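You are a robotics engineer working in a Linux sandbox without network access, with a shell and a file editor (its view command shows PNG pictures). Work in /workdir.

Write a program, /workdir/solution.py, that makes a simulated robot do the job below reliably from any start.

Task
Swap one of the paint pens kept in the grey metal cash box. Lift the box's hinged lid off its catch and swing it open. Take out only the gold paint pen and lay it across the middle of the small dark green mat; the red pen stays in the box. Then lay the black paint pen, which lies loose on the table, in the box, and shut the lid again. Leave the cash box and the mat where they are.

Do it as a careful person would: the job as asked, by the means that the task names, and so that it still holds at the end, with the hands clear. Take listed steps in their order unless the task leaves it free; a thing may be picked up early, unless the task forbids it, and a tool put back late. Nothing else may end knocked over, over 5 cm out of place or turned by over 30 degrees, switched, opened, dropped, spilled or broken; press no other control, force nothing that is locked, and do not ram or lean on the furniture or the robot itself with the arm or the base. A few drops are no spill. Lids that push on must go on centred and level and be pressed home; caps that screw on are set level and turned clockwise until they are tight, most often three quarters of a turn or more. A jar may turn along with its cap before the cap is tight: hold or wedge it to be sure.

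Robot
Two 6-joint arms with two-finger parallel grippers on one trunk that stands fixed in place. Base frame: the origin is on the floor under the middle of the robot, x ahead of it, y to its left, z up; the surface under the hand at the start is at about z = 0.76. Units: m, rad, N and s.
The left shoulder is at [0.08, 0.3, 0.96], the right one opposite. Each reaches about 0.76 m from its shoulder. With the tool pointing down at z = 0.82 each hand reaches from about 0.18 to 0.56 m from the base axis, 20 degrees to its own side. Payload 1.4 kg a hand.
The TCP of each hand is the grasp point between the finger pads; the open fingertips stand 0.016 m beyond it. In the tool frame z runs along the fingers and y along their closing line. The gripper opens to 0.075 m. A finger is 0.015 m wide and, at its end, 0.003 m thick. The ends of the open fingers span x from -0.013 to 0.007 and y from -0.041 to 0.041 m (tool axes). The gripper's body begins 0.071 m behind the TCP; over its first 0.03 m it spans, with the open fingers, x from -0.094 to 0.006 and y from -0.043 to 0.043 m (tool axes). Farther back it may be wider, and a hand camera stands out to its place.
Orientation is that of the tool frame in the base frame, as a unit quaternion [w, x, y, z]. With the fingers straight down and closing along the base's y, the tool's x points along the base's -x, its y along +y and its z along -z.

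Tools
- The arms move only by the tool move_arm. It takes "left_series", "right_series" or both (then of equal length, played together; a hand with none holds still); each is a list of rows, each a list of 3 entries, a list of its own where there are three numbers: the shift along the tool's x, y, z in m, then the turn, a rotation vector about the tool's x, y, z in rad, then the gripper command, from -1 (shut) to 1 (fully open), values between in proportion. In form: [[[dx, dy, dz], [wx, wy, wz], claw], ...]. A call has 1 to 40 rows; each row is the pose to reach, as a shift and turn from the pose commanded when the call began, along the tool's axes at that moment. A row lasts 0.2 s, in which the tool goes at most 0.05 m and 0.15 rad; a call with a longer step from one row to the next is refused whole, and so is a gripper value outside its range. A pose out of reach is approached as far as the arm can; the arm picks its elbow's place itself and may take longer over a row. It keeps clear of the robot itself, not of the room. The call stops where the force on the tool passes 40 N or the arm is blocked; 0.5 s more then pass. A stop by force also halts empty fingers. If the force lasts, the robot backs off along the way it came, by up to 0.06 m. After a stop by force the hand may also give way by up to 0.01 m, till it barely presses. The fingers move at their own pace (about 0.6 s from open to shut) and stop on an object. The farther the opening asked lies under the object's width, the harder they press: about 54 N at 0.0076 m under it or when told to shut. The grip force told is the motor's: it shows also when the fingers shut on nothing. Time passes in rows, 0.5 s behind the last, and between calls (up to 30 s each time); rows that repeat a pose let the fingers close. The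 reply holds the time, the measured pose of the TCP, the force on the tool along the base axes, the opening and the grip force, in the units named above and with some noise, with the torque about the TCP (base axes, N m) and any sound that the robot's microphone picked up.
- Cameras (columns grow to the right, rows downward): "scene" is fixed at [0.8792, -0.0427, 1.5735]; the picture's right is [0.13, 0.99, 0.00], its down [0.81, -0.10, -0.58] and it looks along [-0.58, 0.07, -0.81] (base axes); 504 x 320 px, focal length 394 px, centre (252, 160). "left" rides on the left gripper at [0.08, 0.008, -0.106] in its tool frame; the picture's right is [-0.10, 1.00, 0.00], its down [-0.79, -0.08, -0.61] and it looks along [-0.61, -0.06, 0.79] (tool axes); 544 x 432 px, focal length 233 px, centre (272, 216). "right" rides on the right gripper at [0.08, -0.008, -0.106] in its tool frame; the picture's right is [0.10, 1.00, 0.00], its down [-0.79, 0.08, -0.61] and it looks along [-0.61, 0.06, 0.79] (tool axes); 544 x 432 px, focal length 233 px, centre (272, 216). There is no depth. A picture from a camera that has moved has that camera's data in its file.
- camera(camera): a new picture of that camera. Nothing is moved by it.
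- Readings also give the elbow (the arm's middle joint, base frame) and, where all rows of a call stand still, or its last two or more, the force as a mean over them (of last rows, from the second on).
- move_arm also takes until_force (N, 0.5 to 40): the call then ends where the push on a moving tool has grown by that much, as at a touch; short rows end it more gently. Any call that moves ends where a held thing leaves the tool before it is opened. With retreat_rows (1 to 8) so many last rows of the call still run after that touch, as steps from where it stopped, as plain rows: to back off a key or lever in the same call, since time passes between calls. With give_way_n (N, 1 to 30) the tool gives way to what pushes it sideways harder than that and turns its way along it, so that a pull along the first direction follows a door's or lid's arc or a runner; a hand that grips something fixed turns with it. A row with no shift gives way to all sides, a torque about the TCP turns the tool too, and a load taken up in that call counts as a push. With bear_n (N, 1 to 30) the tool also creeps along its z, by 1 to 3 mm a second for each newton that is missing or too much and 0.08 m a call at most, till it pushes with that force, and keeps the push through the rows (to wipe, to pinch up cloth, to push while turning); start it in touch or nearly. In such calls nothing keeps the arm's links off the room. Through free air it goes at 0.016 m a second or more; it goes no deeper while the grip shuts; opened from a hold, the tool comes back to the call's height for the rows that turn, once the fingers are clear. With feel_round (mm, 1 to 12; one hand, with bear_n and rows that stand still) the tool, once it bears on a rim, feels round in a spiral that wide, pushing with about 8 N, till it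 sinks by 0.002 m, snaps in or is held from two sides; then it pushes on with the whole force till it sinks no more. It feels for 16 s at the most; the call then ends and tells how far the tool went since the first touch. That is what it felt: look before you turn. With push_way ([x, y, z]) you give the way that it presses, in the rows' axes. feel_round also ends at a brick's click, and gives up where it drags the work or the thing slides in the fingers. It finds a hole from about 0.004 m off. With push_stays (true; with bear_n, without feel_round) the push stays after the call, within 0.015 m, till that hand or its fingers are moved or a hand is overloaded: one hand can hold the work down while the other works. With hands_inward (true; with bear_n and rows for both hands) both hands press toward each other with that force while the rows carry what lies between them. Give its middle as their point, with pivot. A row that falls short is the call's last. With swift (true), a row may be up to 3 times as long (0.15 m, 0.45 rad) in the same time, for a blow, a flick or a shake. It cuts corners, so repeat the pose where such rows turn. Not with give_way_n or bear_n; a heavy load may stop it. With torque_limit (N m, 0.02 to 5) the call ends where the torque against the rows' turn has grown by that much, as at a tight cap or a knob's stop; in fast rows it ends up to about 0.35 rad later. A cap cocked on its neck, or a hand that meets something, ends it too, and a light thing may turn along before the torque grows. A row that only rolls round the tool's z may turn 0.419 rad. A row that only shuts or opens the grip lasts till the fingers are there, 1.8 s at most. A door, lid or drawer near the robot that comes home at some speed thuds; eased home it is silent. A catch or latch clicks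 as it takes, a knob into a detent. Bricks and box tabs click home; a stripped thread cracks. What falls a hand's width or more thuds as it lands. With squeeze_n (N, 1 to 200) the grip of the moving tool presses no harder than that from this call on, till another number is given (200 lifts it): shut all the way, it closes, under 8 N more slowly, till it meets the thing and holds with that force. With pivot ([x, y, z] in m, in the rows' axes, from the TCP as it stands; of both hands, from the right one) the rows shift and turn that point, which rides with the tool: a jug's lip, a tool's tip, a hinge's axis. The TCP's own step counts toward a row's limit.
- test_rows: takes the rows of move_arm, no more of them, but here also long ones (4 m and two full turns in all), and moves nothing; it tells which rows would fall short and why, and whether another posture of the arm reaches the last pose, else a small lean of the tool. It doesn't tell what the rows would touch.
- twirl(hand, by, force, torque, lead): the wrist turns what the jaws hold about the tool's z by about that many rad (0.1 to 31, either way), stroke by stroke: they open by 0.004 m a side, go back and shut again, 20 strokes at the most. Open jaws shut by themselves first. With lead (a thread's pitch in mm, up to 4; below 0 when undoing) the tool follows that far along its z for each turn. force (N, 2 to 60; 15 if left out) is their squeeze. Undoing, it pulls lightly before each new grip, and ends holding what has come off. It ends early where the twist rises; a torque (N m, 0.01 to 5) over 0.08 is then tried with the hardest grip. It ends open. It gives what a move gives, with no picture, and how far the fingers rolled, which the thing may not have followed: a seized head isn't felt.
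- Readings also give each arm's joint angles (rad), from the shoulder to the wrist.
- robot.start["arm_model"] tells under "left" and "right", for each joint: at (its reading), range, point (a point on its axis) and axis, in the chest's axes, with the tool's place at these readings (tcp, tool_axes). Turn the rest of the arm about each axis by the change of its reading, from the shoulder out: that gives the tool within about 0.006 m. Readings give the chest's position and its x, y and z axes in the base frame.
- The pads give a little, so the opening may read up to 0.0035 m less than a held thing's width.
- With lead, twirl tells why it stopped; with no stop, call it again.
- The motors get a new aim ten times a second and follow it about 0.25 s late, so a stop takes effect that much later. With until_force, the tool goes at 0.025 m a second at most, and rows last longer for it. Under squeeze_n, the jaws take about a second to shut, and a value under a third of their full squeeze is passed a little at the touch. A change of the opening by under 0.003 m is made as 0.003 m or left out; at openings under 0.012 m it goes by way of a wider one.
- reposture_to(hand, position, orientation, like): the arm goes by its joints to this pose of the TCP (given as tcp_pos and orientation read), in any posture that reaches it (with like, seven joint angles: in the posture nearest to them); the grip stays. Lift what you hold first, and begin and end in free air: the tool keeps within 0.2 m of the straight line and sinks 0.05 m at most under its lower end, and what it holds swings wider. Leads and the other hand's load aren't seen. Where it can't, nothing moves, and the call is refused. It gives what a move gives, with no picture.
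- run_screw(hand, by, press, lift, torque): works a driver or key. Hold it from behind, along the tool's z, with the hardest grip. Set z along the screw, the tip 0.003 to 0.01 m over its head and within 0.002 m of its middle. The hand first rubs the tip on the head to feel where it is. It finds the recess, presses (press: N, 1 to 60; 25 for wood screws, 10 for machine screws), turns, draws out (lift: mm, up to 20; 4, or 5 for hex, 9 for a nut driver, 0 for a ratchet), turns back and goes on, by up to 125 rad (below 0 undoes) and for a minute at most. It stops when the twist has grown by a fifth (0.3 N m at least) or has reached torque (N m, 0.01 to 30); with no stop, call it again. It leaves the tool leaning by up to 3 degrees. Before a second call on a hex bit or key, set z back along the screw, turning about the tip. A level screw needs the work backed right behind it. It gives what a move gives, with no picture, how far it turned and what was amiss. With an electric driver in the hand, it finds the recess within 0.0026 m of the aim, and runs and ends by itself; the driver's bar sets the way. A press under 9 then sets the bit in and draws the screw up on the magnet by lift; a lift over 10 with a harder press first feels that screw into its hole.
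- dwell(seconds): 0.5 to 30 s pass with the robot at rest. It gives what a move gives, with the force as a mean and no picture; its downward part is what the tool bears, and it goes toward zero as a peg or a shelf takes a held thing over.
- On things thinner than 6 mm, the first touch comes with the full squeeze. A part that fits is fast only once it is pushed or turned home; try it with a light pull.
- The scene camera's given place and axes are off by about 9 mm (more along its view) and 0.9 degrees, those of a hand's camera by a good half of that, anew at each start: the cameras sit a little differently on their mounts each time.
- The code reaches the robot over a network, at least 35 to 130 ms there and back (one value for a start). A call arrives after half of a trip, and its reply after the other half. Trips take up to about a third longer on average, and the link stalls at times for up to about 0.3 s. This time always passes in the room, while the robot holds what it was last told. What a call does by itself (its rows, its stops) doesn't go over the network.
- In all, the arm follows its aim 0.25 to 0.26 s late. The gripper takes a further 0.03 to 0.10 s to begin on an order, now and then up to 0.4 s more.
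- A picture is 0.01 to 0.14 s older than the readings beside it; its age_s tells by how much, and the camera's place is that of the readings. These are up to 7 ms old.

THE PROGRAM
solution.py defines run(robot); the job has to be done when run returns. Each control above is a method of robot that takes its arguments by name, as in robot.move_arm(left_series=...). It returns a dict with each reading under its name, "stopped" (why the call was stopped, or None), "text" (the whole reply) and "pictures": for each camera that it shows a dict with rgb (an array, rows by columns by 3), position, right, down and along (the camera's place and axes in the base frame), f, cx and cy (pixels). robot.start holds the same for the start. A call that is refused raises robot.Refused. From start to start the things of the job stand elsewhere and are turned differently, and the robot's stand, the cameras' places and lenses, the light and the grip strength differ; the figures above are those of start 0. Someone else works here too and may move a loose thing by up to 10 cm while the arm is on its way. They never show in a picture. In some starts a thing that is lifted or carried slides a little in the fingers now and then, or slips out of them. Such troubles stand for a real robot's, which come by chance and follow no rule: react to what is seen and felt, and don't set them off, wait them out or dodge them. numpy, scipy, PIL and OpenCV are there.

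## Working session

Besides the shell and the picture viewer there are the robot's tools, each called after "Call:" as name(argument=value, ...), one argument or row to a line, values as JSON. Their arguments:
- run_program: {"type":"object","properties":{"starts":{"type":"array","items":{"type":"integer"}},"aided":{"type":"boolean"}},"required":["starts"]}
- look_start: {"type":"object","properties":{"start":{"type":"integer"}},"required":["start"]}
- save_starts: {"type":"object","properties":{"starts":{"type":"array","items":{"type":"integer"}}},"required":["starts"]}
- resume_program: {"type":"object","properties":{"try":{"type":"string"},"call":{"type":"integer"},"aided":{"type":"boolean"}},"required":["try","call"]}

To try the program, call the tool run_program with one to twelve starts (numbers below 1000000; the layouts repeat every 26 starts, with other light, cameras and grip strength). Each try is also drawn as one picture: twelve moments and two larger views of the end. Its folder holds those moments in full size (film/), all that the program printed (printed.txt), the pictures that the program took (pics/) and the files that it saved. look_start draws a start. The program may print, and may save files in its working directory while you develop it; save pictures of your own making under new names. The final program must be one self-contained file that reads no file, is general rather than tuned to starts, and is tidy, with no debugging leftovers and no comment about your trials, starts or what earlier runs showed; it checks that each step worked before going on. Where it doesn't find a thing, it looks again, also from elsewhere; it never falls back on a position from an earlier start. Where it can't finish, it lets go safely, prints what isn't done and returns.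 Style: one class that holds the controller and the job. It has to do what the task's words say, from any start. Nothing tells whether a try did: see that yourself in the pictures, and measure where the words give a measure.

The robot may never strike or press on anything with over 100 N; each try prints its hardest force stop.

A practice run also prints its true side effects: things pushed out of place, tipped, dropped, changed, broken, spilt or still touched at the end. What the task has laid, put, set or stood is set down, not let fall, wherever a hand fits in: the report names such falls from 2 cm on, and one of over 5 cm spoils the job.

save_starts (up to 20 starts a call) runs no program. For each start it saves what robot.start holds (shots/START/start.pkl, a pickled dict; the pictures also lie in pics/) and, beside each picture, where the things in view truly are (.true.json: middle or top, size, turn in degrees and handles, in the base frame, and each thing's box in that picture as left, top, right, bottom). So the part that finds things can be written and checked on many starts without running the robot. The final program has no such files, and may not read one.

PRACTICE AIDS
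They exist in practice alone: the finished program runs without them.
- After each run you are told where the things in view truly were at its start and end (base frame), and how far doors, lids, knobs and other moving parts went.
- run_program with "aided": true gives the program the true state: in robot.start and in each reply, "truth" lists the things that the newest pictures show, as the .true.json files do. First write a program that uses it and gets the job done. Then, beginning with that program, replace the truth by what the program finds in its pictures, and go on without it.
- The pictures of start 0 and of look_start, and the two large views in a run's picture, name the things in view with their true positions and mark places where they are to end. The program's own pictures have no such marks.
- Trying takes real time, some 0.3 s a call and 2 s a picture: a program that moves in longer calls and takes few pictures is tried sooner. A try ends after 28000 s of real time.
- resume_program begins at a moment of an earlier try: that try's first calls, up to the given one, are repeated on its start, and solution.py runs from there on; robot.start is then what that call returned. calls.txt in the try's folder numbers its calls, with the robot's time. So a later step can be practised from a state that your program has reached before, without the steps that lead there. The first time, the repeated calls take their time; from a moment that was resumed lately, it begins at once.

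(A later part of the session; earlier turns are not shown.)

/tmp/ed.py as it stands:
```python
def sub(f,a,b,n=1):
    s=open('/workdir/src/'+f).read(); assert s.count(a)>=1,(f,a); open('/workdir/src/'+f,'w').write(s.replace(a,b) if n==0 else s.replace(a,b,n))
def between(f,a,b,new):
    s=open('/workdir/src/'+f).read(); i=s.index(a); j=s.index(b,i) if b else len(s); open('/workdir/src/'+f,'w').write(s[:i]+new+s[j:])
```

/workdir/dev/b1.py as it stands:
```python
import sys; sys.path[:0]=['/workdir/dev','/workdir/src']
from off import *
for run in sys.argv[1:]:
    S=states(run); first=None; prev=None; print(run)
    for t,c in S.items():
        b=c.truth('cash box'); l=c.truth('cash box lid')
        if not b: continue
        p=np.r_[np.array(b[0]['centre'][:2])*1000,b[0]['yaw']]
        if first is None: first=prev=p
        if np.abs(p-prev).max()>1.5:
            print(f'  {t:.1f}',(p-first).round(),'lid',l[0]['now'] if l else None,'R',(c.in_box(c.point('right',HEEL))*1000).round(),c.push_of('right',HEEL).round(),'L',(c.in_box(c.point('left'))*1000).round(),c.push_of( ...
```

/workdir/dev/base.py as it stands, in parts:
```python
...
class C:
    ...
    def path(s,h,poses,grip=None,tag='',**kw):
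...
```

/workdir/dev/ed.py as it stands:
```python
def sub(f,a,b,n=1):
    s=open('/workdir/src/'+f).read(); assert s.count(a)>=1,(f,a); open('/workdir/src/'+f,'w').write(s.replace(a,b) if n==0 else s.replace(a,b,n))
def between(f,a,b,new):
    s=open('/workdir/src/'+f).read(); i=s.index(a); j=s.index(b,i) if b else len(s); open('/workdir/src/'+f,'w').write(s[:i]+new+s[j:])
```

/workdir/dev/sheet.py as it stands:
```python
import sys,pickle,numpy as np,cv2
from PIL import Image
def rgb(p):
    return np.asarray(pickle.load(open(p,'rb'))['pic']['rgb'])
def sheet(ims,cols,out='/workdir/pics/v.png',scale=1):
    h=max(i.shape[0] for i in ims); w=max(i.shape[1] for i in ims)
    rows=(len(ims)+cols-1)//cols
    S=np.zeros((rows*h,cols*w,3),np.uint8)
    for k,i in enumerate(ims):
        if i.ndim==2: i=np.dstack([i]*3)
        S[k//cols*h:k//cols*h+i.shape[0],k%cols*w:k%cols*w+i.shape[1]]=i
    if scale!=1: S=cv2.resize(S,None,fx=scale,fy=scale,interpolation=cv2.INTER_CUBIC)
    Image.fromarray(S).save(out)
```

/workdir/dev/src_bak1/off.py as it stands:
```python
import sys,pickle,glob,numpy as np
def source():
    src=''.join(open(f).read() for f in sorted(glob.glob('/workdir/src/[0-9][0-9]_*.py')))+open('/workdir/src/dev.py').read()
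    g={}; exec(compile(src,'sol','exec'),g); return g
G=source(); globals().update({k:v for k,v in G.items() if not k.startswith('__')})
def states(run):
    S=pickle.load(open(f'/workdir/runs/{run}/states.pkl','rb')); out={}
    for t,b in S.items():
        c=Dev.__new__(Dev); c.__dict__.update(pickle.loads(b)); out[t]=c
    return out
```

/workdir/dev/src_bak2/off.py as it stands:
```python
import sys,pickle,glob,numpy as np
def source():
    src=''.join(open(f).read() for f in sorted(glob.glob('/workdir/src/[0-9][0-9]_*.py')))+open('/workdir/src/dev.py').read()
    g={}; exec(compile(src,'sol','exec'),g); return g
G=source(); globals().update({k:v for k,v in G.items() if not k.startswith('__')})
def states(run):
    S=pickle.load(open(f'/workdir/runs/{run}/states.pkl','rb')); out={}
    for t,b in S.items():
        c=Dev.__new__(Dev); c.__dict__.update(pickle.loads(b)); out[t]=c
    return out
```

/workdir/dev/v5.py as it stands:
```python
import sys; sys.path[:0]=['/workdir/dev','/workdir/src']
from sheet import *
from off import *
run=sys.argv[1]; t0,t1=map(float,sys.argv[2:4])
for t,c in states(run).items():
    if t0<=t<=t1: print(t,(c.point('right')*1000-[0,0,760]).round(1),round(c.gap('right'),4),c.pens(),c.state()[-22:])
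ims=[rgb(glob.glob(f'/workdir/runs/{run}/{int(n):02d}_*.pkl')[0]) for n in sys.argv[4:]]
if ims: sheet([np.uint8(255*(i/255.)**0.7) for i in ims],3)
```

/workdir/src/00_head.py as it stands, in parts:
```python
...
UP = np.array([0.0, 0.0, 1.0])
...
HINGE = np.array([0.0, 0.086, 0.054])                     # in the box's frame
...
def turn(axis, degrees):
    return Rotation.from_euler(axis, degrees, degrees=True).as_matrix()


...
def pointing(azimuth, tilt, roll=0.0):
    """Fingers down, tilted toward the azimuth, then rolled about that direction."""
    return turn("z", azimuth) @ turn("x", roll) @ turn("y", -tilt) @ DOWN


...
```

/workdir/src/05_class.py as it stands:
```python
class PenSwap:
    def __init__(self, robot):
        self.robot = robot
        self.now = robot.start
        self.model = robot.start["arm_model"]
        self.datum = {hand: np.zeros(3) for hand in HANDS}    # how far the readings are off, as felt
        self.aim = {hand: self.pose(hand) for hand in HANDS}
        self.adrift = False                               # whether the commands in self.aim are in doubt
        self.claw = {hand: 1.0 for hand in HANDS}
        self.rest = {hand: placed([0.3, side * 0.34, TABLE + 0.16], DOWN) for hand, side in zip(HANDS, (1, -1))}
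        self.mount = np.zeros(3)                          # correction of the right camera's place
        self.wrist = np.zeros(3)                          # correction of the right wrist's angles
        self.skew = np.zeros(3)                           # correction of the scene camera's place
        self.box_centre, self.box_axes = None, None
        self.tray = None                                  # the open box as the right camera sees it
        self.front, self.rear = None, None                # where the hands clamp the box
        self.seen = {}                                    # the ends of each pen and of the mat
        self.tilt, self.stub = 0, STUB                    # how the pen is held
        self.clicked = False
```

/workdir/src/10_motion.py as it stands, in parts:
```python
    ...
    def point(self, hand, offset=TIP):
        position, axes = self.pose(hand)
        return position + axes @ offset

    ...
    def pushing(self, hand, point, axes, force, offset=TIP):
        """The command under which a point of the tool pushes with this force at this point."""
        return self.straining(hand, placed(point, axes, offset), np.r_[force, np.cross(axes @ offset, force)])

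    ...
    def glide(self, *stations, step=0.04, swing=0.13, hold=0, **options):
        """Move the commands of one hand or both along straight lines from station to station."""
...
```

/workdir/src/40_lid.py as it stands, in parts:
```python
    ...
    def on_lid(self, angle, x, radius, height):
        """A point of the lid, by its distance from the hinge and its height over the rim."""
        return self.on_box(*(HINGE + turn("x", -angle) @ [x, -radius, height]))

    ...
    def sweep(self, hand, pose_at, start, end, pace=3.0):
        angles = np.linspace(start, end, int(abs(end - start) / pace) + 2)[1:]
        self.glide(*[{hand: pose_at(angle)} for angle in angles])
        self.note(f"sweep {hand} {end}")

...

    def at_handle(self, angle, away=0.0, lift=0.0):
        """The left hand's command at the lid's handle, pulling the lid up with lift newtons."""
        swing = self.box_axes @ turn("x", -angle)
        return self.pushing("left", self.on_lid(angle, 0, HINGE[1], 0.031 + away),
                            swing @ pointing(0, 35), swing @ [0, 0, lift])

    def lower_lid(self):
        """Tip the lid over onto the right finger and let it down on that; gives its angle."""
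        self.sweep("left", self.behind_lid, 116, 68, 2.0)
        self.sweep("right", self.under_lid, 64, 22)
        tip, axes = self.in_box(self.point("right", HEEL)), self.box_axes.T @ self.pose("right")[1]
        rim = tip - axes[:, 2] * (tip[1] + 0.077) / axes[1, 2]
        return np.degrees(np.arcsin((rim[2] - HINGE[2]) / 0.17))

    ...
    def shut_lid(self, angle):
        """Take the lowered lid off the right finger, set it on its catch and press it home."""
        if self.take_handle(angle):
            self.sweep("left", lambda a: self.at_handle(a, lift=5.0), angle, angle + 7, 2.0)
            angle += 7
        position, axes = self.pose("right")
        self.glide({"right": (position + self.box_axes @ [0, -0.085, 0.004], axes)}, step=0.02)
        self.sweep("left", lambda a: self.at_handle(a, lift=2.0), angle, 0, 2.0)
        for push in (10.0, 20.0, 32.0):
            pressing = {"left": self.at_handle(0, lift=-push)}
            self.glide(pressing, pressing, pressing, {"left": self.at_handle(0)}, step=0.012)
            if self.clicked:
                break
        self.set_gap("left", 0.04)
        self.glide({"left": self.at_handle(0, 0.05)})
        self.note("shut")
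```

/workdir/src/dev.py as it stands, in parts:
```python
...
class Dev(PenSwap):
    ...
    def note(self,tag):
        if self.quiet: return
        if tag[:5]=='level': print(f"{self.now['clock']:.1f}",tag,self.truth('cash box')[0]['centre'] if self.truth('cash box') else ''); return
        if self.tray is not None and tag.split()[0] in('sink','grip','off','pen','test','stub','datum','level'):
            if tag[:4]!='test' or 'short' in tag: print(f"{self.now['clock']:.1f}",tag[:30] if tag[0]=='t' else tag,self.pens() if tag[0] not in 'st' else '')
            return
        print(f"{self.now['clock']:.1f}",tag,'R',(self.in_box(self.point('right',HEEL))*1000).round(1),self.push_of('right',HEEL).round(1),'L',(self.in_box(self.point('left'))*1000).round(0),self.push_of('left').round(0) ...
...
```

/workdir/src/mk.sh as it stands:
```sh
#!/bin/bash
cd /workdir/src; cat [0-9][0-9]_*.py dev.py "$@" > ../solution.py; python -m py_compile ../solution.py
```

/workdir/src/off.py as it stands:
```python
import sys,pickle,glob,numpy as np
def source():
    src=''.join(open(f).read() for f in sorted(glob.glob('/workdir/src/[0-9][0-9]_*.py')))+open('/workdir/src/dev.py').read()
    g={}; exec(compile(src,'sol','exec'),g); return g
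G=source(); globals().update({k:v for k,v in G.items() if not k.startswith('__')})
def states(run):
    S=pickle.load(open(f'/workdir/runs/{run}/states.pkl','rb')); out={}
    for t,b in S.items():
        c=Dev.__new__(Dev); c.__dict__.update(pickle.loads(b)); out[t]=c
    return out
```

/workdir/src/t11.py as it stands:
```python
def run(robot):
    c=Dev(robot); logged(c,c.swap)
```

```bash
cd /workdir/dev; python b1.py 053_start2 052_start1 053_start18 053_start20 | cut -c1-130; grep "sweep\|clamp (1.5" ../runs/05[23]*/log.txt | grep -v "left [0-9]*\.\|left 0\|right 22\|left 68" | cut -c9-170
```

```text
053_start2
  31.5 [-1.  2.  2.] lid 0.0 R [-12. -79.  69.] [-1. 14.  3.] L [-19.  79.  36.] [  1. -14.  -1.]
  41.6 [1. 4. 3.] lid 9.8 R [ -9. -69.  93.] [-0.  3.  4.] L [-15.  86.  37.] [ 1. -2.  1.]
  47.4 [1. 6. 4.] lid 10.5 R [ -8. -67.  95.] [-1.  2.  3.] L [-20. 132. 186.] [ 0. -0. -0.]
  53.4 [ 2. 12.  4.] lid 93.6 R [-13. 106. 206.] [ 0.  1. -1.] L [-19. 133. 186.] [ 0. -0.  0.]
  248.6 [0. 6. 3.] lid 10.0 R [-18. -51.  90.] [-0. -1.  3.] L [-20.  60. 195.] [ 1. -0. -0.]
  258.4 [1. 8. 3.] lid 13.1 R [-18. -52.  90.] [ 0. -1.  3.] L [  0.  15. 111.] [-0.  2.  6.]
  262.7 [ 0. 10.  3.] lid -0.0 R [ -18. -135.   85.] [-1. -2.  0.] L [-3.  3. 92.] [ 1. -0. -0.]
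052_start1
  10.8 [ 2. -1.  0.] lid -0.0 R [ -14. -143.  102.] [ 1. -0.  2.] L [-14. 143. 116.] [0. 0. 1.]
  27.5 [2. 1. 1.] lid -0.0 R [-12. -85.  56.] [0. 0. 3.] L [-16.  84.  38.] [ 0. -1.  0.]
  38.9 [ 4. -1.  2.] lid 12.0 R [  1. -66.  94.] [-1. -0.  2.] L [-16.  82.  36.] [ 0. -2.  1.]
  55.1 [6. 5. 3.] lid 96.0 R [-14. 106. 206.] [ 0.  1. -1.] L [-19. 132. 186.] [ 1. -0. -0.]
  281.1 [4. 1. 2.] lid 9.9 R [-19. -50.  94.] [-0. -2.  2.] L [-24.  62. 193.] [ 2. -2. -2.]
  289.3 [3. 4. 1.] lid 9.5 R [-19. -51.  93.] [-0. -2.  3.] L [ -5.   7. 106.] [ 1. -0. -3.]
  291.0 [ 7. 10.  1.] lid 13.5 R [-19. -51.  94.] [-0. -2.  3.] L [  0.  19. 113.] [-0.  2.  6.]
053_start18
  30.1 [ 2. -1.  1.] lid 11.7 R [-10. -72.  87.] [0. 0. 2.] L [-17.  83.  35.] [ 1. -1.  1.]
  44.9 [4. 2. 2.] lid 97.1 R [-14. 105. 206.] [ 0.  1. -1.] L [-21. 132. 187.] [ 1. -0. -0.]
  233.6 [ 2. -2.  1.] lid 12.0 R [-20. -52.  90.] [ 0. -1.  3.] L [-20.  59. 193.] [ 0. -0.  0.]
  241.4 [2. 0. 0.] lid 11.5 R [-20. -52.  89.] [ 0. -1.  3.] L [ -6.   7. 100.] [ 1. -0. -3.]
  242.9 [4. 2. 0.] lid 17.4 R [-19. -52.  91.] [ 0. -1.  2.] L [ -3.  17. 110.] [-0.  2.  7.]
053_start20
  34.0 [7. 2. 0.] lid 14.2 R [ -1. -70.  80.] [-2. -1.  4.] L [-15.  89.  35.] [ 1. -2.  1.]
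  236.3 [ 5. -1.  0.] lid 15.3 R [-18. -50.  94.] [-0. -2.  3.] L [-20.  60. 193.] [ 2. -1. -1.]
  244.0 [ 7.  0. -1.] lid 14.0 R [-17. -53.  91.] [-0. -2.  3.] L [ -2.   6. 112.] [ 3. -1. -6.]
  245.6 [10.  4. -1.] lid 18.2 R [-17. -51.  97.] [-0. -2.  2.] L [  3.  16. 120.] [-0.  2.  5.]
  250.2 [ 9.  6. -2.] lid -0.0 R [ -17. -136.   95.] [ 0. -0.  1.] L [-0. -0. 93.] [ 2.  0. -1.]
  254.8 [10.  2. -1.] lid -0.0 R [ -16. -136.   95.] [ 0. -0.  1.] L [ 2.  3. 94.] [ 2. -1. -4.]
052_start1/log.txt:42.8 clamp (1.5, 2.5, 5) R [-12.5 -64.9  97.9] [0.6 2.3 3.2] L [-16.  82.  36.] [ 0. -1.  1.] lid 11.0 box [-2. -2.] 2.0 0
052_start1/log.txt:55.1 sweep right 89 R [-13.9 105.5 205.7] [ 0.4  1.  -0.7] L [-19. 132. 186.] [ 1. -0. -0.] lid 96.0 box [0. 3.] 3.0 0
052_start1/log.txt:57.7 sweep left 116 R [-14.1 105.6 205.9] [ 0.6  1.2 -0.6] L [-19. 172. 172.] [-0.  0.  1.] lid 105.0 box [0. 3.] 3.0 0
052_start20/log.txt:37.2 clamp (1.5, 2.5, 5) R [-13.8 -70.5  84.1] [-0.1  1.9  3.2] L [-16.  88.  38.] [ 0. -2.  1.] lid 10.9 box [17. -2.] 0.0 0
052_start20/log.txt:49.1 sweep right 89 R [-13.1 104.8 206.2] [ 0.1  1.  -0.7] L [-20. 132. 188.] [ 0. -0. -0.] lid 95.2 box [17.  0.] 0.0 0
052_start20/log.txt:51.7 sweep left 116 R [-13.1 104.9 206.4] [ 0.2  1.2 -0.6] L [-21. 172. 167.] [-1.  0.  1.] lid 105.0 box [17.  0.] 0.0 0
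053_start11/log.txt:46.9 clamp (1.5, 2.5, 5) R [-10.4 -62.3  89.5] [-0.4  1.7  3. ] L [-16.  81.  35.] [-0. -2.  1.] lid 10.6 box [-10.  -5.] moved [3. 4.] 3.0 0
053_start11/log.txt:59.0 sweep right 89 R [-13.8 105.2 205.2] [ 0.2  0.8 -0.4] L [-19. 133. 189.] [ 1. -1. -1.] lid 97.7 box [-10.  -2.] moved [3. 7.] 3.0 0
053_start11/log.txt:61.7 sweep left 116 R [-14.  105.3 205.3] [ 0.2  0.7 -0.4] L [-19. 173. 170.] [-0.  0.  0.] lid 105.0 box [-10.  -2.] moved [3. 7.] 3.0 0
053_start18/log.txt:32.9 clamp (1.5, 2.5, 5) R [-12.6 -67.3  90.5] [0.1 2.3 2.7] L [-17.  83.  36.] [ 0. -1.  2.] lid 12.0 box [ 7. -3.] moved [ 2. -1.] 1.0 0
053_start18/log.txt:44.9 sweep right 89 R [-14.2 104.9 206.4] [ 0.4  1.1 -0.7] L [-21. 132. 187.] [ 1. -0. -0.] lid 97.1 box [ 9. -0.] moved [4. 2.] 2.0 0
053_start18/log.txt:47.5 sweep left 116 R [-14.5 105.2 207.2] [ 0.3  0.9 -0.7] L [-20. 173. 168.] [-1.  0.  1.] lid 105.0 box [ 9. -0.] moved [4. 2.] 2.0 0
053_start2/log.txt:41.6 clamp (1.5, 2.5, 5) R [ -9.  -69.3  92.8] [-0.2  2.8  3.7] L [-15.  86.  37.] [ 1. -2.  1.] lid 9.8 box [-16.  -1.] moved [1. 4.] 3.0 0
053_start2/log.txt:53.4 sweep right 89 R [-13.1 105.7 205.6] [ 0.2  0.8 -0.5] L [-19. 133. 186.] [ 0. -0.  0.] lid 93.6 box [-15.   7.] moved [ 2. 12.] 4.0 0
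053_start2/log.txt:56.0 sweep left 116 R [-13.2 105.8 206. ] [ 0.2  0.7 -0.6] L [-19. 172. 172.] [-1.  0.  1.] lid 105.0 box [-15.   7.] moved [ 2. 12.] 4.0 0
053_start20/log.txt:37.8 clamp (1.5, 2.5, 5) R [-15.5 -68.9  83.1] [0.1 1.6 2.5] L [-15.  88.  38.] [ 1. -2.  0.] lid 10.7 box [14. -1.] moved [6. 1.] 0.0 0
053_start20/log.txt:49.6 sweep right 89 R [-11.6 105.6 206.1] [ 0.   0.9 -0.3] L [-19. 132. 187.] [0. 0. 0.] lid 94.6 box [14. -0.] moved [6. 2.] 0.0 0
053_start20/log.txt:52.1 sweep left 116 R [-11.6 105.6 206.5] [ 0.   0.8 -0.4] L [-21. 172. 167.] [-1.  0.  1.] lid 105.0 box [14. -0.] moved [6. 2.] 0.0 0
053_start25/log.txt:37.9 clamp (1.5, 2.5, 5) R [ -9.9 -62.5  92.6] [-0.8  1.8  2.2] L [-13.  82.  41.] [ 1. -3. -0.] lid 10.8 box [-6.  1.] moved [4. 4.] 2.0 0
053_start25/log.txt:50.0 sweep right 89 R [-13.6 104.3 209.4] [ 0.4  1.2 -1. ] L [-20. 133. 184.] [ 1. -1. -1.] lid 96.7 box [-5.  4.] moved [5. 7.] 2.0 0
053_start25/log.txt:52.5 sweep left 116 R [-13.6 104.4 209.2] [ 0.5  1.3 -0.9] L [-20. 172. 173.] [ 1. -0. -0.] lid 105.0 box [-5.  4.] moved [5. 7.] 2.0 0
053_start8/log.txt:35.9 clamp (1.5, 2.5, 5) R [-15.9 -68.2  80.4] [0.4 2.  2.3] L [-16.  87.  37.] [ 0. -2.  1.] lid 10.6 box [ 7. -3.] moved [5. 1.] -2.0 0
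053_start8/log.txt:47.5 sweep right 89 R [-13.3 105.3 205.7] [ 0.3  1.2 -0.5] L [-20. 132. 187.] [ 0. -0.  0.] lid 96.0 box [ 7. -3.] moved [5. 1.] -2.0 0
053_start8/log.txt:50.1 sweep left 116 R [-13.4 105.5 206. ] [ 0.3  1.1 -0.5] L [-18. 173. 170.] [-1.  0.  1.] lid 105.0 box [ 7. -3.] moved [5. 1.] -2.0 0
```

```bash
cd /workdir/dev; for r in ../runs/05[023]*/log.txt; do echo $(echo $r | cut -d/ -f3) $(grep -A6 "sweep left 0 " $r | cut -c1-28 | tr '\n' ' ') $(grep -c "clamp (1.0, 4.5" $r); done; cat > /tmp/e.py <<'E'
import sys; sys.path.insert(0,'/workdir/dev')
from ed import *
between('40_lid.py','    def at_handle','    def lower_lid','''    def handle(self, angle, away=0.0):
        return self.on_lid(angle, 0, HINGE[1], 0.031 + away) + self.handle_shift

    def at_handle(self, angle, away=0.0, lift=0.0):
        """The left hand's command at the lid's handle, pulling it up with lift newtons."""
        axes = self.box_axes @ turn("x", -angle) @ pointing(0, 35)
        return self.pushing("left", self.handle(angle, away), axes, lift * UP)

''')
sub('40_lid.py','''            self.sweep("left", lambda a: self.at_handle(a, lift=5.0), angle, angle + 7, 2.0)
            angle += 7
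''','''            self.handle_shift = self.point("left") - self.handle(angle)
            self.glide({"left": self.at_handle(angle + 2, lift=5.0)}, step=0.008)
            self.note("lifted")
''')
sub('05_class.py','''        self.seen = {}''','''        self.handle_shift = np.zeros(3)                   # how far off the left hand found the handle
        self.seen = {}''')
E
python /tmp/e.py; cd ../src; ./mk.sh t11.py
```

```text
050_start1 250.0 sweep left 0 R [ 0.1 263.0 ['stopped in row 1 265.3 shut R [ -1. -136.1 266.4 ['heard: click'] The gold pen lies across the 1
050_start18 1
050_start20 1
050_start25 1
052_start1 295.7 sweep left 0 R [ -21.3 302.8 shut R [ -21. -135.5 The gold pen lies across the 1
052_start20 263.1 sweep left 0 R [ -14.7 268.7 shut R [ -14.7 -141.8 The gold pen lies across the 1
053_start11 386.6 sweep left 0 R [ -17.7 392.7 shut R [ -17.8 -136. The gold pen lies across the 1
053_start18 247.8 sweep left 0 R [ -17.6 254.6 shut R [ -17.7 -135.7 The gold pen lies across the 1
053_start2 262.7 sweep left 0 R [ -17.6 269.5 shut R [ -17.7 -135. The gold pen lies across the 1
053_start20 250.2 sweep left 0 R [ -16.5 255.8 shut R [ -16.4 -135.6 The gold pen lies across the 1
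053_start25 243.9 sweep left 0 R [ -19.2 250.2 shut R [ -19.3 -136.1 The gold pen lies across the 1
053_start8 236.2 sweep left 0 R [ -15.4 241.9 shut R [ -15.4 -137.4 The gold pen lies across the 1
```

Call:
run_program(
  starts=[2,25,15,23],
  aided=true,
)

```text
start 2: the program ran to its end; ended at 317 s after 209 calls; force stops 0; side effects: none; picture: runs/054_start2/film.png
truly, at the start (base frame, m): cash box lid middle [0.52, 0.098, 0.836], turned to -0.0 degrees (shut 0.0, open 105.0); small craft mat middle [0.541, -0.217, 0.761], turned -78.0 degrees; paint pen middle [0.386, -0.08, 0.766], turned -90.0 degrees; paint pen cap middle [0.333, -0.081, 0.766], turned -90.0 degrees; cash box middle [0.52, 0.1, 0.786], turned 0.0 degrees; tape backing middle [0.624, -0.136, 0.76], its own corners [[0.66, -0.116, 0.76], [0.586, -0.12, 0.76], [0.588, -0.156, 0.76], [0.663, -0.152, 0.76]], 100% lying open; tape backing middle [0.677, -0.243, 0.76], its own corners [[0.68, -0.216, 0.76], [0.653, -0.23, 0.76], [0.674, -0.269, 0.76], [0.701, -0.255, 0.76]], 100% lying open; 35 dollar hang tag middle [0.395, 0.587, 0.76], turned 180.0 degrees; 50 dollar hang tag middle [0.452, 0.587, 0.76], turned -177.0 degrees; ribbon offcut middle [0.69, -0.367, 0.762]; water glass middle [0.35, -0.633, 0.813], turned -90.0 degrees; paper scrap middle [0.683, -0.502, 0.761], its own corners [[0.729, -0.466, 0.76], [0.624, -0.5, 0.76], [0.636, -0.538, 0.76], [0.741, -0.504, 0.76]], 100% lying open; packed bath pouf middle [0.696, 0.517, 0.815], turned -86.0 degrees; fern gift bow middle [0.703, 0.491, 0.986], turned -88.0 degrees; body mist bottle middle [0.75, 0.459, 0.855], turned -85.0 degrees; fern gift bag middle [0.736, 0.501, 0.861]
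truly, at the end (base frame, m): cash box lid middle [0.521, 0.108, 0.836], turned to -0.0 degrees (shut 0.0, open 105.0); paint pen middle [0.541, -0.214, 0.768], turned -78.0 degrees; small craft mat middle [0.538, -0.218, 0.761], turned -78.0 degrees; paint pen cap middle [0.49, -0.226, 0.769], turned -78.0 degrees; 35 dollar hang tag middle [0.395, 0.587, 0.76], turned 180.0 degrees; water glass middle [0.35, -0.633, 0.813], turned -90.0 degrees; 50 dollar hang tag middle [0.452, 0.587, 0.76], turned -177.0 degrees; cash box middle [0.521, 0.11, 0.786], turned 3.0 degrees; empty gift bag back handle middle [0.465, -0.698, 1.007], turned -88.0 degrees; tape backing middle [0.624, -0.136, 0.76], its own corners [[0.66, -0.116, 0.76], [0.586, -0.12, 0.76], [0.588, -0.156, 0.76], [0.663, -0.152, 0.76]], 100% lying open; empty gift bag middle [0.465, -0.715, 0.861]; tape backing middle [0.677, -0.243, 0.76], its own corners [[0.68, -0.216, 0.76], [0.653, -0.23, 0.76], [0.674, -0.269, 0.76], [0.701, -0.255, 0.76]], 100% lying open; empty gift bag front handle middle [0.465, -0.731, 1.001], turned -90.0 degrees; ribbon offcut middle [0.69, -0.367, 0.762]; fern gift bow middle [0.703, 0.491, 0.986], turned -88.0 degrees; packed bath pouf middle [0.696, 0.517, 0.815], turned -86.0 degrees
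truly, parts that move: cash box lid turns from 0 (shut) to 105 (open) degrees: -0 at the start, -0 to 105 on the way, -0 at the end
113.8 grip 0.0134 16.4 [-0.0003  0.0006  0.0091] pen[490, 94, 10]/-88.0/90 mat[541, -217, 1]/-78.0/0 pen[386, -80, 6]/-90.0/90 pen[538, 115, 10]/-87.0/90
151.8 off 0.0027474783700451944 pen[541, -214, 8]/-78.0/90 mat[538, -218, 1]/-78.0/0 pen[386, -80, 6]/-90.0/90 pen[538, 115, 10]/-87.0/90
200.1 grip 0.0134 16.3 [ 0.0005 -0.0001  0.0051] pen[541, -214, 8]/-78.0/90 mat[538, -218, 1]/-78.0/0 pen[386, -77, 6]/-90.0/90 pen[538, 115, 10]/-87.0/90
    202.0 ['stopped in row 4 (right hand): the held thing left the tool; the commanded pose is now the measured one']
246.0 grip 0.0118 18.0 [0.0022 0.001  0.0092] pen[541, -214, 8]/-78.0/90 mat[538, -218, 1]/-78.0/0 pen[379, -77, 6]/88.0/90 pen[538, 115, 10]/-87.0/90
300.8 handle 0.008 22.0 R [-16.5 -50.2  95.5] [-0.3 -1.6  2. ] L [ -4.  13. 106.] [ 2. -1. -4.] lid 11.4 box [5. 7.] moved [ 1. 11.] 2.0 0
    306.9 ['heard: click']
313.2 shut R [ -14.  -132.6   97.1] [-0.6 -1.4 -0.2] L [ -5.   5. 126.] [-1. -0.  3.] lid -0.0 box [5. 6.] moved [ 1. 10.] 3.0 0
The gold pen lies across the mat, the black pen is in the box and the lid is shut.

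start 25: the program ran to its end; ended at 258 s after 164 calls; force stops 0; side effects: none; picture: runs/054_start25/film.png
truly, at the start (base frame, m): cash box lid middle [0.57, 0.048, 0.836], turned to -0.0 degrees (shut 0.0, open 105.0); paint pen middle [0.536, 0.033, 0.77], turned -90.0 degrees; small craft mat middle [0.575, -0.329, 0.761], turned 12.0 degrees; paint pen middle [0.436, -0.13, 0.766], turned -90.0 degrees; paint pen cap middle [0.383, -0.131, 0.766], turned -90.0 degrees; 25 dollar hang tag middle [0.388, 0.537, 0.76], turned 177.0 degrees; 35 dollar hang tag middle [0.445, 0.537, 0.76], turned 180.0 degrees; 50 dollar hang tag middle [0.502, 0.537, 0.76], turned -177.0 degrees; paint pen cap middle [0.484, 0.032, 0.77], turned -90.0 degrees; tape backing middle [0.674, -0.186, 0.76], its own corners [[0.71, -0.166, 0.76], [0.636, -0.17, 0.76], [0.638, -0.206, 0.76], [0.713, -0.202, 0.76]], 100% lying open; cash box middle [0.57, 0.05, 0.786], turned 0.0 degrees; tape backing middle [0.727, -0.293, 0.76], its own corners [[0.73, -0.266, 0.76], [0.703, -0.28, 0.76], [0.724, -0.319, 0.76], [0.751, -0.305, 0.76]], 100% lying open; ribbon offcut middle [0.74, -0.417, 0.762]; water glass middle [0.4, -0.683, 0.813], turned -90.0 degrees; fern gift bow middle [0.753, 0.441, 0.986], turned -88.0 degrees; fern gift bag middle [0.786, 0.451, 0.861]
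truly, at the end (base frame, m): cash box lid middle [0.572, 0.053, 0.836], turned to -0.0 degrees (shut 0.0, open 105.0); paint pen middle [0.578, -0.332, 0.768], turned -165.0 degrees; small craft mat middle [0.575, -0.329, 0.761], turned 12.0 degrees; 25 dollar hang tag middle [0.388, 0.537, 0.76], turned 177.0 degrees; 35 dollar hang tag middle [0.445, 0.537, 0.76], turned 180.0 degrees; paint pen cap middle [0.563, -0.281, 0.769], turned -165.0 degrees; 50 dollar hang tag middle [0.502, 0.537, 0.76], turned -177.0 degrees; water glass middle [0.4, -0.683, 0.813], turned -90.0 degrees; cash box middle [0.572, 0.055, 0.786], turned 0.0 degrees; tape backing middle [0.674, -0.186, 0.76], its own corners [[0.71, -0.166, 0.76], [0.636, -0.17, 0.76], [0.638, -0.206, 0.76], [0.713, -0.202, 0.76]], 100% lying open
truly, parts that move: cash box lid turns from 0 (shut) to 105 (open) degrees: -0 at the start, -0 to 105 on the way, -0 at the end
108.7 grip 0.0134 20.8 [-0.0019  0.0002  0.0081] pen[541, 37, 10]/-90.0/90 mat[575, -329, 1]/12.0/0 pen[436, -130, 6]/-90.0/90 pen[590, 57, 10]/-89.0/90
145.2 off 0.004375228479934248 pen[578, -332, 8]/-165.0/90 mat[575, -329, 1]/12.0/0 pen[436, -130, 6]/-90.0/90 pen[590, 57, 10]/-89.0/90
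192.3 grip 0.0134 17.0 [-0.0003  0.0009  0.0048] pen[578, -332, 8]/-165.0/90 mat[575, -329, 1]/12.0/0 pen[438, -128, 6]/-90.0/90 pen[590, 57, 10]/-89.0/90
241.7 handle 0.0078 20.5 R [-19.1 -51.8  90.5] [-0.3 -1.1  2.2] L [ -2.   7. 109.] [ 2. -1. -4.] lid 10.5 box [5. 4.] moved [2. 6.] 0.0 0
    247.8 ['heard: click']
254.1 shut R [ -22.5 -135.8   86.9] [ 0.1 -0.6  0.9] L [ -4.  -3. 131.] [-1.  0.  2.] lid -0.0 box [5. 3.] moved [2. 5.] 0.0 0
The gold pen lies across the mat, the black pen is in the box and the lid is shut.

start 15: the program ran to its end; ended at 268 s after 286 calls; force stops 0; side effects: none; picture: runs/054_start15/film.png
truly, at the start (base frame, m): cash box lid middle [0.47, 0.148, 0.836], turned to -0.0 degrees (shut 0.0, open 105.0); small craft mat middle [0.411, -0.136, 0.761], turned 83.0 degrees; paint pen middle [0.336, -0.03, 0.766], turned -90.0 degrees; cash box middle [0.47, 0.15, 0.786], turned 0.0 degrees; ribbon offcut middle [0.64, -0.317, 0.762]; tape backing middle [0.627, -0.193, 0.76], its own corners [[0.63, -0.166, 0.76], [0.603, -0.18, 0.76], [0.624, -0.219, 0.76], [0.651, -0.205, 0.76]], 100% lying open; tape backing middle [0.574, -0.086, 0.76], its own corners [[0.61, -0.066, 0.76], [0.536, -0.07, 0.76], [0.538, -0.106, 0.76], [0.613, -0.102, 0.76]], 100% lying open; paint pen cap middle [0.283, -0.031, 0.766], turned -90.0 degrees; 50 dollar hang tag middle [0.402, 0.637, 0.76], turned -177.0 degrees; packed bath pouf middle [0.646, 0.567, 0.815], turned -86.0 degrees; curling ribbon coil middle [0.732, 0.188, 0.772]; body mist bottle middle [0.7, 0.509, 0.855], turned -85.0 degrees; clear cap middle [0.7, 0.509, 0.934], turned -85.0 degrees; curling ribbon middle [0.735, 0.185, 0.763]; fern gift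 bag middle [0.686, 0.551, 0.861]; 25 dollar price card middle [0.7, 0.077, 0.761], its own corners [[0.693, 0.127, 0.76], [0.66, 0.045, 0.76], [0.707, 0.026, 0.76], [0.741, 0.108, 0.76]], 100% lying open
truly, at the end (base frame, m): cash box lid middle [0.475, 0.149, 0.836], turned to -0.0 degrees (shut 0.0, open 105.0); paint pen middle [0.415, -0.137, 0.768], turned -96.0 degrees; small craft mat middle [0.413, -0.136, 0.761], turned 82.0 degrees; paint pen cap middle [0.362, -0.132, 0.768], turned -96.0 degrees; water glass middle [0.3, -0.583, 0.813], turned -90.0 degrees; cash box middle [0.475, 0.152, 0.786], turned -3.0 degrees; 25 dollar hang tag middle [0.288, 0.637, 0.76], turned 177.0 degrees; 35 dollar hang tag middle [0.345, 0.637, 0.76], turned 180.0 degrees; empty gift bag middle [0.415, -0.665, 0.861]; 50 dollar hang tag middle [0.402, 0.637, 0.76], turned -177.0 degrees; ribbon offcut middle [0.64, -0.317, 0.762]; paper scrap middle [0.633, -0.452, 0.761], its own corners [[0.679, -0.416, 0.76], [0.574, -0.45, 0.76], [0.586, -0.488, 0.76], [0.691, -0.454, 0.76]], 100% lying open; tape backing middle [0.627, -0.193, 0.76], its own corners [[0.63, -0.166, 0.76], [0.603, -0.18, 0.76], [0.624, -0.219, 0.76], [0.651, -0.205, 0.76]], 100% lying open; tape backing middle [0.574, -0.086, 0.76], its own corners [[0.61, -0.066, 0.76], [0.536, -0.07, 0.76], [0.538, -0.106, 0.76], [0.613, -0.102, 0.76]], 100% lying open; packed bath pouf middle [0.646, 0.567, 0.815], turned -86.0 degrees; clear cap middle [0.7, 0.509, 0.934], turned -85.0 degrees
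truly, parts that move: cash box lid turns from 0 (shut) to 105 (open) degrees: -0 at the start, -0 to 105 on the way, -0 at the end
110.3 grip 0.0133 17.1 [ 0.0006 -0.0008  0.0087] pen[441, 133, 12]/-97.0/90 mat[411, -136, 1]/83.0/0 pen[336, -30, 6]/-90.0/90 pen[492, 152, 10]/-94.0/90
148.5 off 0.0028838531544522115 pen[415, -137, 8]/-96.0/90 mat[413, -136, 1]/82.0/0 pen[336, -30, 6]/-90.0/90 pen[492, 152, 10]/-94.0/90
200.6 grip 0.0096 25.3 [0.0017 0.0003 0.0033] pen[415, -137, 8]/-96.0/90 mat[413, -136, 1]/82.0/0 pen[336, -29, 6]/-90.0/90 pen[492, 152, 10]/-94.0/90
252.1 handle 0.0078 22.4 R [-16.3 -55.1  90.2] [-0.4 -0.9  2.8] L [ -2.   2. 111.] [ 3.  0. -5.] lid 11.1 box [19. -7.] moved [5. 3.] -4.0 0
    257.9 ['heard: click']
263.5 shut R [ -13.7 -139.8   91.2] [-0.4 -0.4  0.4] L [ -3.  -6. 133.] [-2. -0.  2.] lid -0.0 box [17. -8.] moved [3. 2.] -3.0 0
The gold pen lies across the mat, the black pen is in the box and the lid is shut.

start 23: the program ran to its end; ended at 269 s after 268 calls; force stops 0; side effects: none; picture: runs/054_start23/film.png
truly, at the start (base frame, m): cash box lid middle [0.47, 0.148, 0.836], turned to -0.0 degrees (shut 0.0, open 105.0); small craft mat middle [0.406, -0.133, 0.761], turned -153.0 degrees; paint pen middle [0.336, -0.03, 0.766], turned -90.0 degrees; cash box middle [0.47, 0.15, 0.786], turned 0.0 degrees; ribbon offcut middle [0.64, -0.317, 0.762]; tape backing middle [0.627, -0.193, 0.76], its own corners [[0.63, -0.166, 0.76], [0.603, -0.18, 0.76], [0.624, -0.219, 0.76], [0.651, -0.205, 0.76]], 100% lying open; paper scrap middle [0.633, -0.452, 0.761], its own corners [[0.679, -0.416, 0.76], [0.574, -0.45, 0.76], [0.586, -0.488, 0.76], [0.691, -0.454, 0.76]], 100% lying open; tape backing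 middle [0.574, -0.086, 0.76], its own corners [[0.61, -0.066, 0.76], [0.536, -0.07, 0.76], [0.538, -0.106, 0.76], [0.613, -0.102, 0.76]], 100% lying open; water glass middle [0.3, -0.583, 0.813], turned -90.0 degrees; paint pen cap middle [0.283, -0.031, 0.766], turned -90.0 degrees; soap box middle [0.665, -0.506, 0.79], turned -164.0 degrees; empty gift bag middle [0.415, -0.665, 0.861]; 50 dollar hang tag middle [0.402, 0.637, 0.76], turned -177.0 degrees; 35 dollar hang tag middle [0.345, 0.637, 0.76], turned 180.0 degrees; packed bath pouf middle [0.646, 0.567, 0.815], turned -86.0 degrees; clear cap middle [0.7, 0.509, 0.934], turned -85.0 degrees
truly, at the end (base frame, m): cash box lid middle [0.47, 0.153, 0.836], turned to -0.0 degrees (shut 0.0, open 105.0); paint pen middle [0.404, -0.131, 0.768], turned 28.0 degrees; small craft mat middle [0.406, -0.133, 0.761], turned -153.0 degrees; paint pen cap middle [0.429, -0.177, 0.769], turned 28.0 degrees; water glass middle [0.3, -0.583, 0.813], turned -90.0 degrees; cash box middle [0.47, 0.155, 0.786], turned -1.0 degrees; 25 dollar hang tag middle [0.288, 0.637, 0.76], turned 177.0 degrees; 35 dollar hang tag middle [0.345, 0.637, 0.76], turned 180.0 degrees; empty gift bag middle [0.415, -0.665, 0.861]; 50 dollar hang tag middle [0.402, 0.637, 0.76], turned -177.0 degrees; ribbon offcut middle [0.64, -0.317, 0.762]; paper scrap middle [0.633, -0.452, 0.761], its own corners [[0.679, -0.416, 0.76], [0.574, -0.45, 0.76], [0.586, -0.488, 0.76], [0.691, -0.454, 0.76]], 100% lying open; tape backing middle [0.627, -0.193, 0.76], its own corners [[0.63, -0.166, 0.76], [0.603, -0.18, 0.76], [0.624, -0.219, 0.76], [0.651, -0.205, 0.76]], 100% lying open; tape backing middle [0.574, -0.086, 0.76], its own corners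 [[0.61, -0.066, 0.76], [0.536, -0.07, 0.76], [0.538, -0.106, 0.76], [0.613, -0.102, 0.76]], 100% lying open; fern gift bow middle [0.653, 0.541, 0.986], turned -88.0 degrees; packed bath pouf middle [0.646, 0.567, 0.815], turned -86.0 degrees
truly, parts that move: cash box lid turns from 0 (shut) to 105 (open) degrees: -0 at the start, -0 to 105 on the way, -0 at the end
109.4 grip 0.0132 16.5 [-0.0007  0.0029  0.0088] pen[441, 142, 10]/-92.0/90 mat[406, -133, 1]/-153.0/0 pen[336, -30, 6]/-90.0/90 pen[489, 160, 10]/-89.0/90
146.8 off 0.0021454017950039007 pen[404, -131, 8]/28.0/90 mat[406, -133, 1]/-153.0/0 pen[336, -30, 6]/-90.0/90 pen[489, 160, 10]/-89.0/90
202.3 grip 0.0117 20.0 [-0.0002 -0.0007  0.0048] pen[404, -131, 8]/28.0/90 mat[406, -133, 1]/-153.0/0 pen[336, -28, 6]/-88.0/90 pen[489, 160, 10]/-89.0/90
253.2 handle 0.0078 44.2 R [-17.7 -54.1  89.9] [ 0.1 -0.5  2.7] L [-5. 15. 99.] [ 1. -1. -3.] lid 12.8 box [3. 5.] moved [2. 5.] 1.0 0
    258.9 ['heard: click']
264.9 shut R [ -16.5 -137.5   89.3] [-0.3 -1.   0.9] L [ -7.   6. 122.] [-1.  0.  2.] lid -0.0 box [0. 5.] moved [-1.  5.] -1.0 0
The gold pen lies across the mat, the black pen is in the box and the lid is shut.
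```

```bash
cd /workdir; ls runs | tail -4; grep -h "level" runs/054_start15/log.txt runs/054_start23/log.txt | cut -c1-140; grep -c test_rows runs/054_start*/calls.txt; grep -v "clamp\|sink" runs/054_start15/log.txt | cut -c1-150 | sed -n 1,60p | uniq -c -f1 | head -60
```

```text
054_start15
054_start2
054_start23
054_start25
5.0 level [ 0.  -0.5  0. ] [-0.3  0.4 -0.2] [0.458 0.163 0.771] -0.4 [0.47, 0.15, 0.786]
54.0 level [-0.1  0.9  0. ] [ 0.3 -0.2  0. ] [0.464 0.168 0.766] -3.6 [0.476, 0.153, 0.786]
60.5 level [-3.1 -0.3  0. ] [ 2.5  1.7 -0.6] [0.475 0.159 0.757] -4.2 [0.476, 0.153, 0.786]
150.8 level [ 1.2 -0.6  0. ] [ 1.2  1.6 -0.6] [0.479 0.162 0.764] -4.0 [0.476, 0.153, 0.786]
230.4 level [-0.7  0.1  0. ] [ 1.9  1.9 -0.7] [0.479 0.161 0.763] -3.8 [0.476, 0.153, 0.786]
4.8 level [-1.1 -3.6  0. ] [-1.7  3.3 -0.9] [0.47  0.15  0.765] 0.5 [0.47, 0.15, 0.786]
57.9 level [ 0.8  2.  -0. ] [-1.   1.3 -0.2] [0.464 0.164 0.758] 2.8 [0.473, 0.159, 0.786]
64.5 level [ 0.5  0.  -0. ] [-1.4  1.1 -0.1] [0.465 0.164 0.76 ] 2.5 [0.473, 0.159, 0.786]
149.2 level [ 1.  0. -0.] [-2.1  0.5  0.1] [0.464 0.165 0.758] 2.2 [0.473, 0.159, 0.786]
231.4 level [-0.4 -0.2  0. ] [-1.9  0.9 -0. ] [0.463 0.165 0.761] 2.9 [0.473, 0.159, 0.786]
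runs/054_start15/calls.txt:131
runs/054_start2/calls.txt:25
runs/054_start23/calls.txt:125
runs/054_start25/calls.txt:17
      1 5.0 level [ 0.  -0.5  0. ] [-0.3  0.4 -0.2] [0.458 0.163 0.771] -0.4 [0.47, 0.15, 0.786]
      1 46.0 sweep right 89 R [-12.7 104.8 206.7] [ 0.2  1.2 -0.3] L [-19. 132. 187.] [ 0. -0.  0.] lid 96.8 box [18. -7.] moved [4. 3.] -4.0 0
      1 48.6 sweep left 116 R [-12.7 105.  206.9] [ 0.1  1.  -0.5] L [-20. 172. 167.] [-1.  0.  1.] lid 105.0 box [18. -7.] moved [4. 3.] -4.0 0
      1 54.0 pic 4 spot red [419. 173. 565. 162.]
      1 54.0 level [-0.1  0.9  0. ] [ 0.3 -0.2  0. ] [0.464 0.168 0.766] -3.6 [0.476, 0.153, 0.786]
      1 54.0 pic 5 spot red [412. 171. 549. 160.]
      1 54.0 pic 5 spot gold [371. 157. 497. 146.]
      1 54.0 pic 6 spot black [377. -20. 251. -19.]
      1 56.4 pic 7 spot black [259. -18. 393. -20.]
      1 56.4 pic 8 spot mat [ 424. -130.  374. -123.]
      1 58.3 pic 9 spot mat [ 433. -131.  383. -124.]
      1 60.5 pic 10 spot red [413. 170. 549. 159.]
      1 60.5 level [-3.1 -0.3  0. ] [ 2.5  1.7 -0.6] [0.475 0.159 0.757] -4.2 [0.476, 0.153, 0.786]
      1 60.5 pic 11 spot red [414. 164. 552. 153.]
      1 60.5 pic 11 spot gold [371. 150. 501. 140.]
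      1     plan [ 370. -122.  764.] [(-12.0, [-8.0, 0.0, 0.0])]
      1     plan [394. 145. 764.] [(-6.8, [-8.0, 5.0, 16.0])]
      1 63.1 pic 12 spot gold [367. 151. 507. 140.]
      1 63.1 pic 12 spot red [418. 165. 560. 154.]
      1     plan [396. 146. 764.] [(-8.5, [-8.0, 20.0, 8.0])]
      1 65.9 pic 13 spot gold [373. 148. 495. 139.]
      1 65.9 pic 13 spot red [408. 163. 546. 152.]
      1     plan [389. 144. 764.] [(-5.4, [-8.0, 5.0, 16.0])]
      1 68.7 pic 14 spot gold [373. 152. 509. 141.]
      1 68.7 pic 14 spot red [418. 165. 562. 155.]
      1     plan [396. 147. 764.] [(-8.2, [-8.0, 20.0, 8.0])]
      1 71.5 pic 15 spot gold [378. 152. 507. 142.]
      1 71.5 pic 15 spot red [416. 167. 560. 156.]
      1     plan [396. 148. 764.] [(-7.2, [-8.0, 20.0, 8.0])]
      1     plan [413. 122. 764.] [(-11.2, [-8.0, 20.0, 8.0])]
      1 89.9 datum 0.0051 pen[441, 138, 10]/-94.0/90 mat[411, -136, 1]/83.0/0 pen[336, -30, 6]/-90.0/90 pen[492, 152, 10]/-94.0/90
      1     plan [396. 148. 764.] [(-7.2, [-8.0, 20.0, 8.0])]
      1 95.3 pic 16 spot gold [393. 150. 505. 141.]
      1 95.3 pic 16 spot red [415. 163. 557. 155.]
      1     plan [397. 146. 764.] [(-6.5, [-8.0, 20.0, 8.0])]
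      1 110.3 grip 0.0133 17.1 [ 0.0006 -0.0008  0.0087] pen[441, 133, 12]/-97.0/90 mat[411, -136, 1]/83.0/0 pen[336, -30, 6]/-90.0/90 pen[492, 152, 10]/-94.0
      1     plan [ 344. -118.  764.] [(-12.0, [-8.0, 20.0, 8.0])]
      1 114.2 stub 0.033 
      1 114.2 pic 17 spot mat [ 431. -133.  381. -128.]
      1     plan [ 370. -127.  764.] [(-12.0, [-6.0, 20.0, 0.0])]
      1 115.6 stub 0.032 
      1 115.6 pic 18 spot mat [ 430. -134.  380. -129.]
      1     plan [ 369. -127.  764.] [(-12.0, [-7.0, 20.0, 0.0])]
      1 138.4 stub 0.033 
      1 138.4 pic 19 spot mat [ 434. -133.  385. -128.]
      1     plan [ 374. -126.  764.] [(-12.0, [-7.0, 20.0, 0.0])]
      1 142.3 stub 0.033 
      1 142.3 pic 20 spot mat [ 432. -136.  383. -126.]
      1     plan [ 372. -124.  764.] [(-12.0, [-11.0, 20.0, 0.0])]
      1 145.7 pen laid pen[415, -137, 8]/-96.0/90 mat[413, -136, 1]/82.0/0 pen[336, -30, 6]/-90.0/90 pen[492, 152, 10]/-94.0/90
      1 148.5 pic 21 spot gold [ 338. -127.  475. -142.]
      1 148.5 pic 21 spot mat [ 434. -138.  384. -131.]
      1 148.5 off 0.0028838531544522115 pen[415, -137, 8]/-96.0/90 mat[413, -136, 1]/82.0/0 pen[336, -30, 6]/-90.0/90 pen[492, 152, 10]/-94.0/90
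      1 150.8 pic 22 spot red [416. 165. 559. 153.]
      1 150.8 level [ 1.2 -0.6  0. ] [ 1.2  1.6 -0.6] [0.479 0.162 0.764] -4.0 [0.476, 0.153, 0.786]
      1 150.8 pic 23 spot red [415. 167. 557. 156.]
      1 152.8 pic 24 spot black [260. -23. 396. -22.]
      1     plan [413. 137. 768.] [(-6.4, [-4.0, 25.0, 6.0])]
      2 152.8 test right hand would fall sho 
```

```bash
cd /workdir/dev; grep -n "left the tool" ../runs/05[34]*/log.txt | cut -c1-110; for t in $(grep "left the tool" ../runs/053_start11/log.txt | awk '{print $1}'); do python v5.py 053_start11 $(python -c "print($t-3.5,$t+0.1)") | cut -c1-175; echo; done; python v5.py 054_start2 199 203 | cut -c1-175
```

```text
../runs/053_start11/log.txt:63:    112.6 ['stopped in row 1 (right hand): the held thing left the tool; the co
../runs/053_start11/log.txt:116:    206.4 ['stopped in row 1 (right hand): the held thing left the tool; the c
../runs/053_start11/log.txt:201:    267.3 ['stopped in row 4 (right hand): the held thing left the tool; the c
../runs/054_start2/log.txt:118:    202.0 ['stopped in row 4 (right hand): the held thing left the tool; the co
109.4 [405.  103.1   7.6] 0.0137 pen[441, 85, 10]/-91.0/90 mat[465, -62, 1]/30.0/0 pen[336, -80, 6]/-90.0/90 pen[490, 109, 10]/-87.0/90 .] moved [3. 7.] 3.0 0
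111.1 [404.6 102.2  87.4] 0.0145 pen[430, 84, 53]/-93.0/47 mat[465, -62, 1]/30.0/0 pen[336, -80, 6]/-90.0/90 pen[490, 109, 10]/-87.0/90 .] moved [3. 7.] 3.0 0
112.6 [405.4 100.7  87.6] 0.0 pen[419, 82, 32]/-92.0/67 mat[465, -62, 1]/30.0/0 pen[336, -80, 6]/-90.0/90 pen[490, 109, 10]/-87.0/90 .] moved [3. 7.] 3.0 0

203.9 [452.2 -22.7   7.2] 0.0114 pen[471, -65, 14]/-151.0/93 mat[465, -62, 1]/30.0/0 pen[336, -80, 6]/-90.0/90 pen[493, 118, 10]/-102.0/90 .] moved [3. 7.] 3.0 0
205.3 [446.3 -25.4  30. ] 0.0122 pen[465, -68, 19]/-154.0/80 mat[465, -62, 1]/30.0/0 pen[336, -80, 6]/-90.0/90 pen[493, 118, 10]/-102.0/90 .] moved [3. 7.] 3.0 0
206.4 [450.  -22.2  31.4] 0.0 pen[459, -69, 8]/-151.0/90 mat[465, -62, 1]/30.0/0 pen[336, -80, 6]/-90.0/90 pen[493, 118, 10]/-102.0/90 .] moved [3. 7.] 3.0 0

265.4 [313.7 -64.    3.8] 0.0117 pen[459, -69, 8]/-151.0/90 mat[465, -62, 1]/30.0/0 pen[337, -80, 6]/-89.0/90 pen[493, 118, 10]/-102.0/90 .] moved [3. 7.] 3.0 0
267.3 [311.3 -66.   62.6] 0.0 pen[459, -69, 8]/-151.0/90 mat[465, -62, 1]/30.0/0 pen[331, -61, 6]/88.0/90 pen[493, 118, 10]/-102.0/90 .] moved [3. 7.] 3.0 0

200.1 [333.8 -65.7   5.1] 0.0134 pen[541, -214, 8]/-78.0/90 mat[538, -218, 1]/-78.0/0 pen[386, -77, 6]/-90.0/90 pen[538, 115, 10]/-87.0/90  moved [ 2. 14.] 3.0 0
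202.0 [331.6 -67.7  63.4] 0.0 pen[541, -214, 8]/-78.0/90 mat[538, -218, 1]/-78.0/0 pen[379, -79, 6]/-90.0/90 pen[538, 115, 10]/-87.0/90  moved [ 2. 14.] 3.0 0
203.0 [330.2 -69.4  90.2] 0.0749 pen[541, -214, 8]/-78.0/90 mat[538, -218, 1]/-78.0/0 pen[379, -79, 6]/-90.0/90 pen[538, 115, 10]/-87.0/90  moved [ 2. 14.] 3.0 0
```

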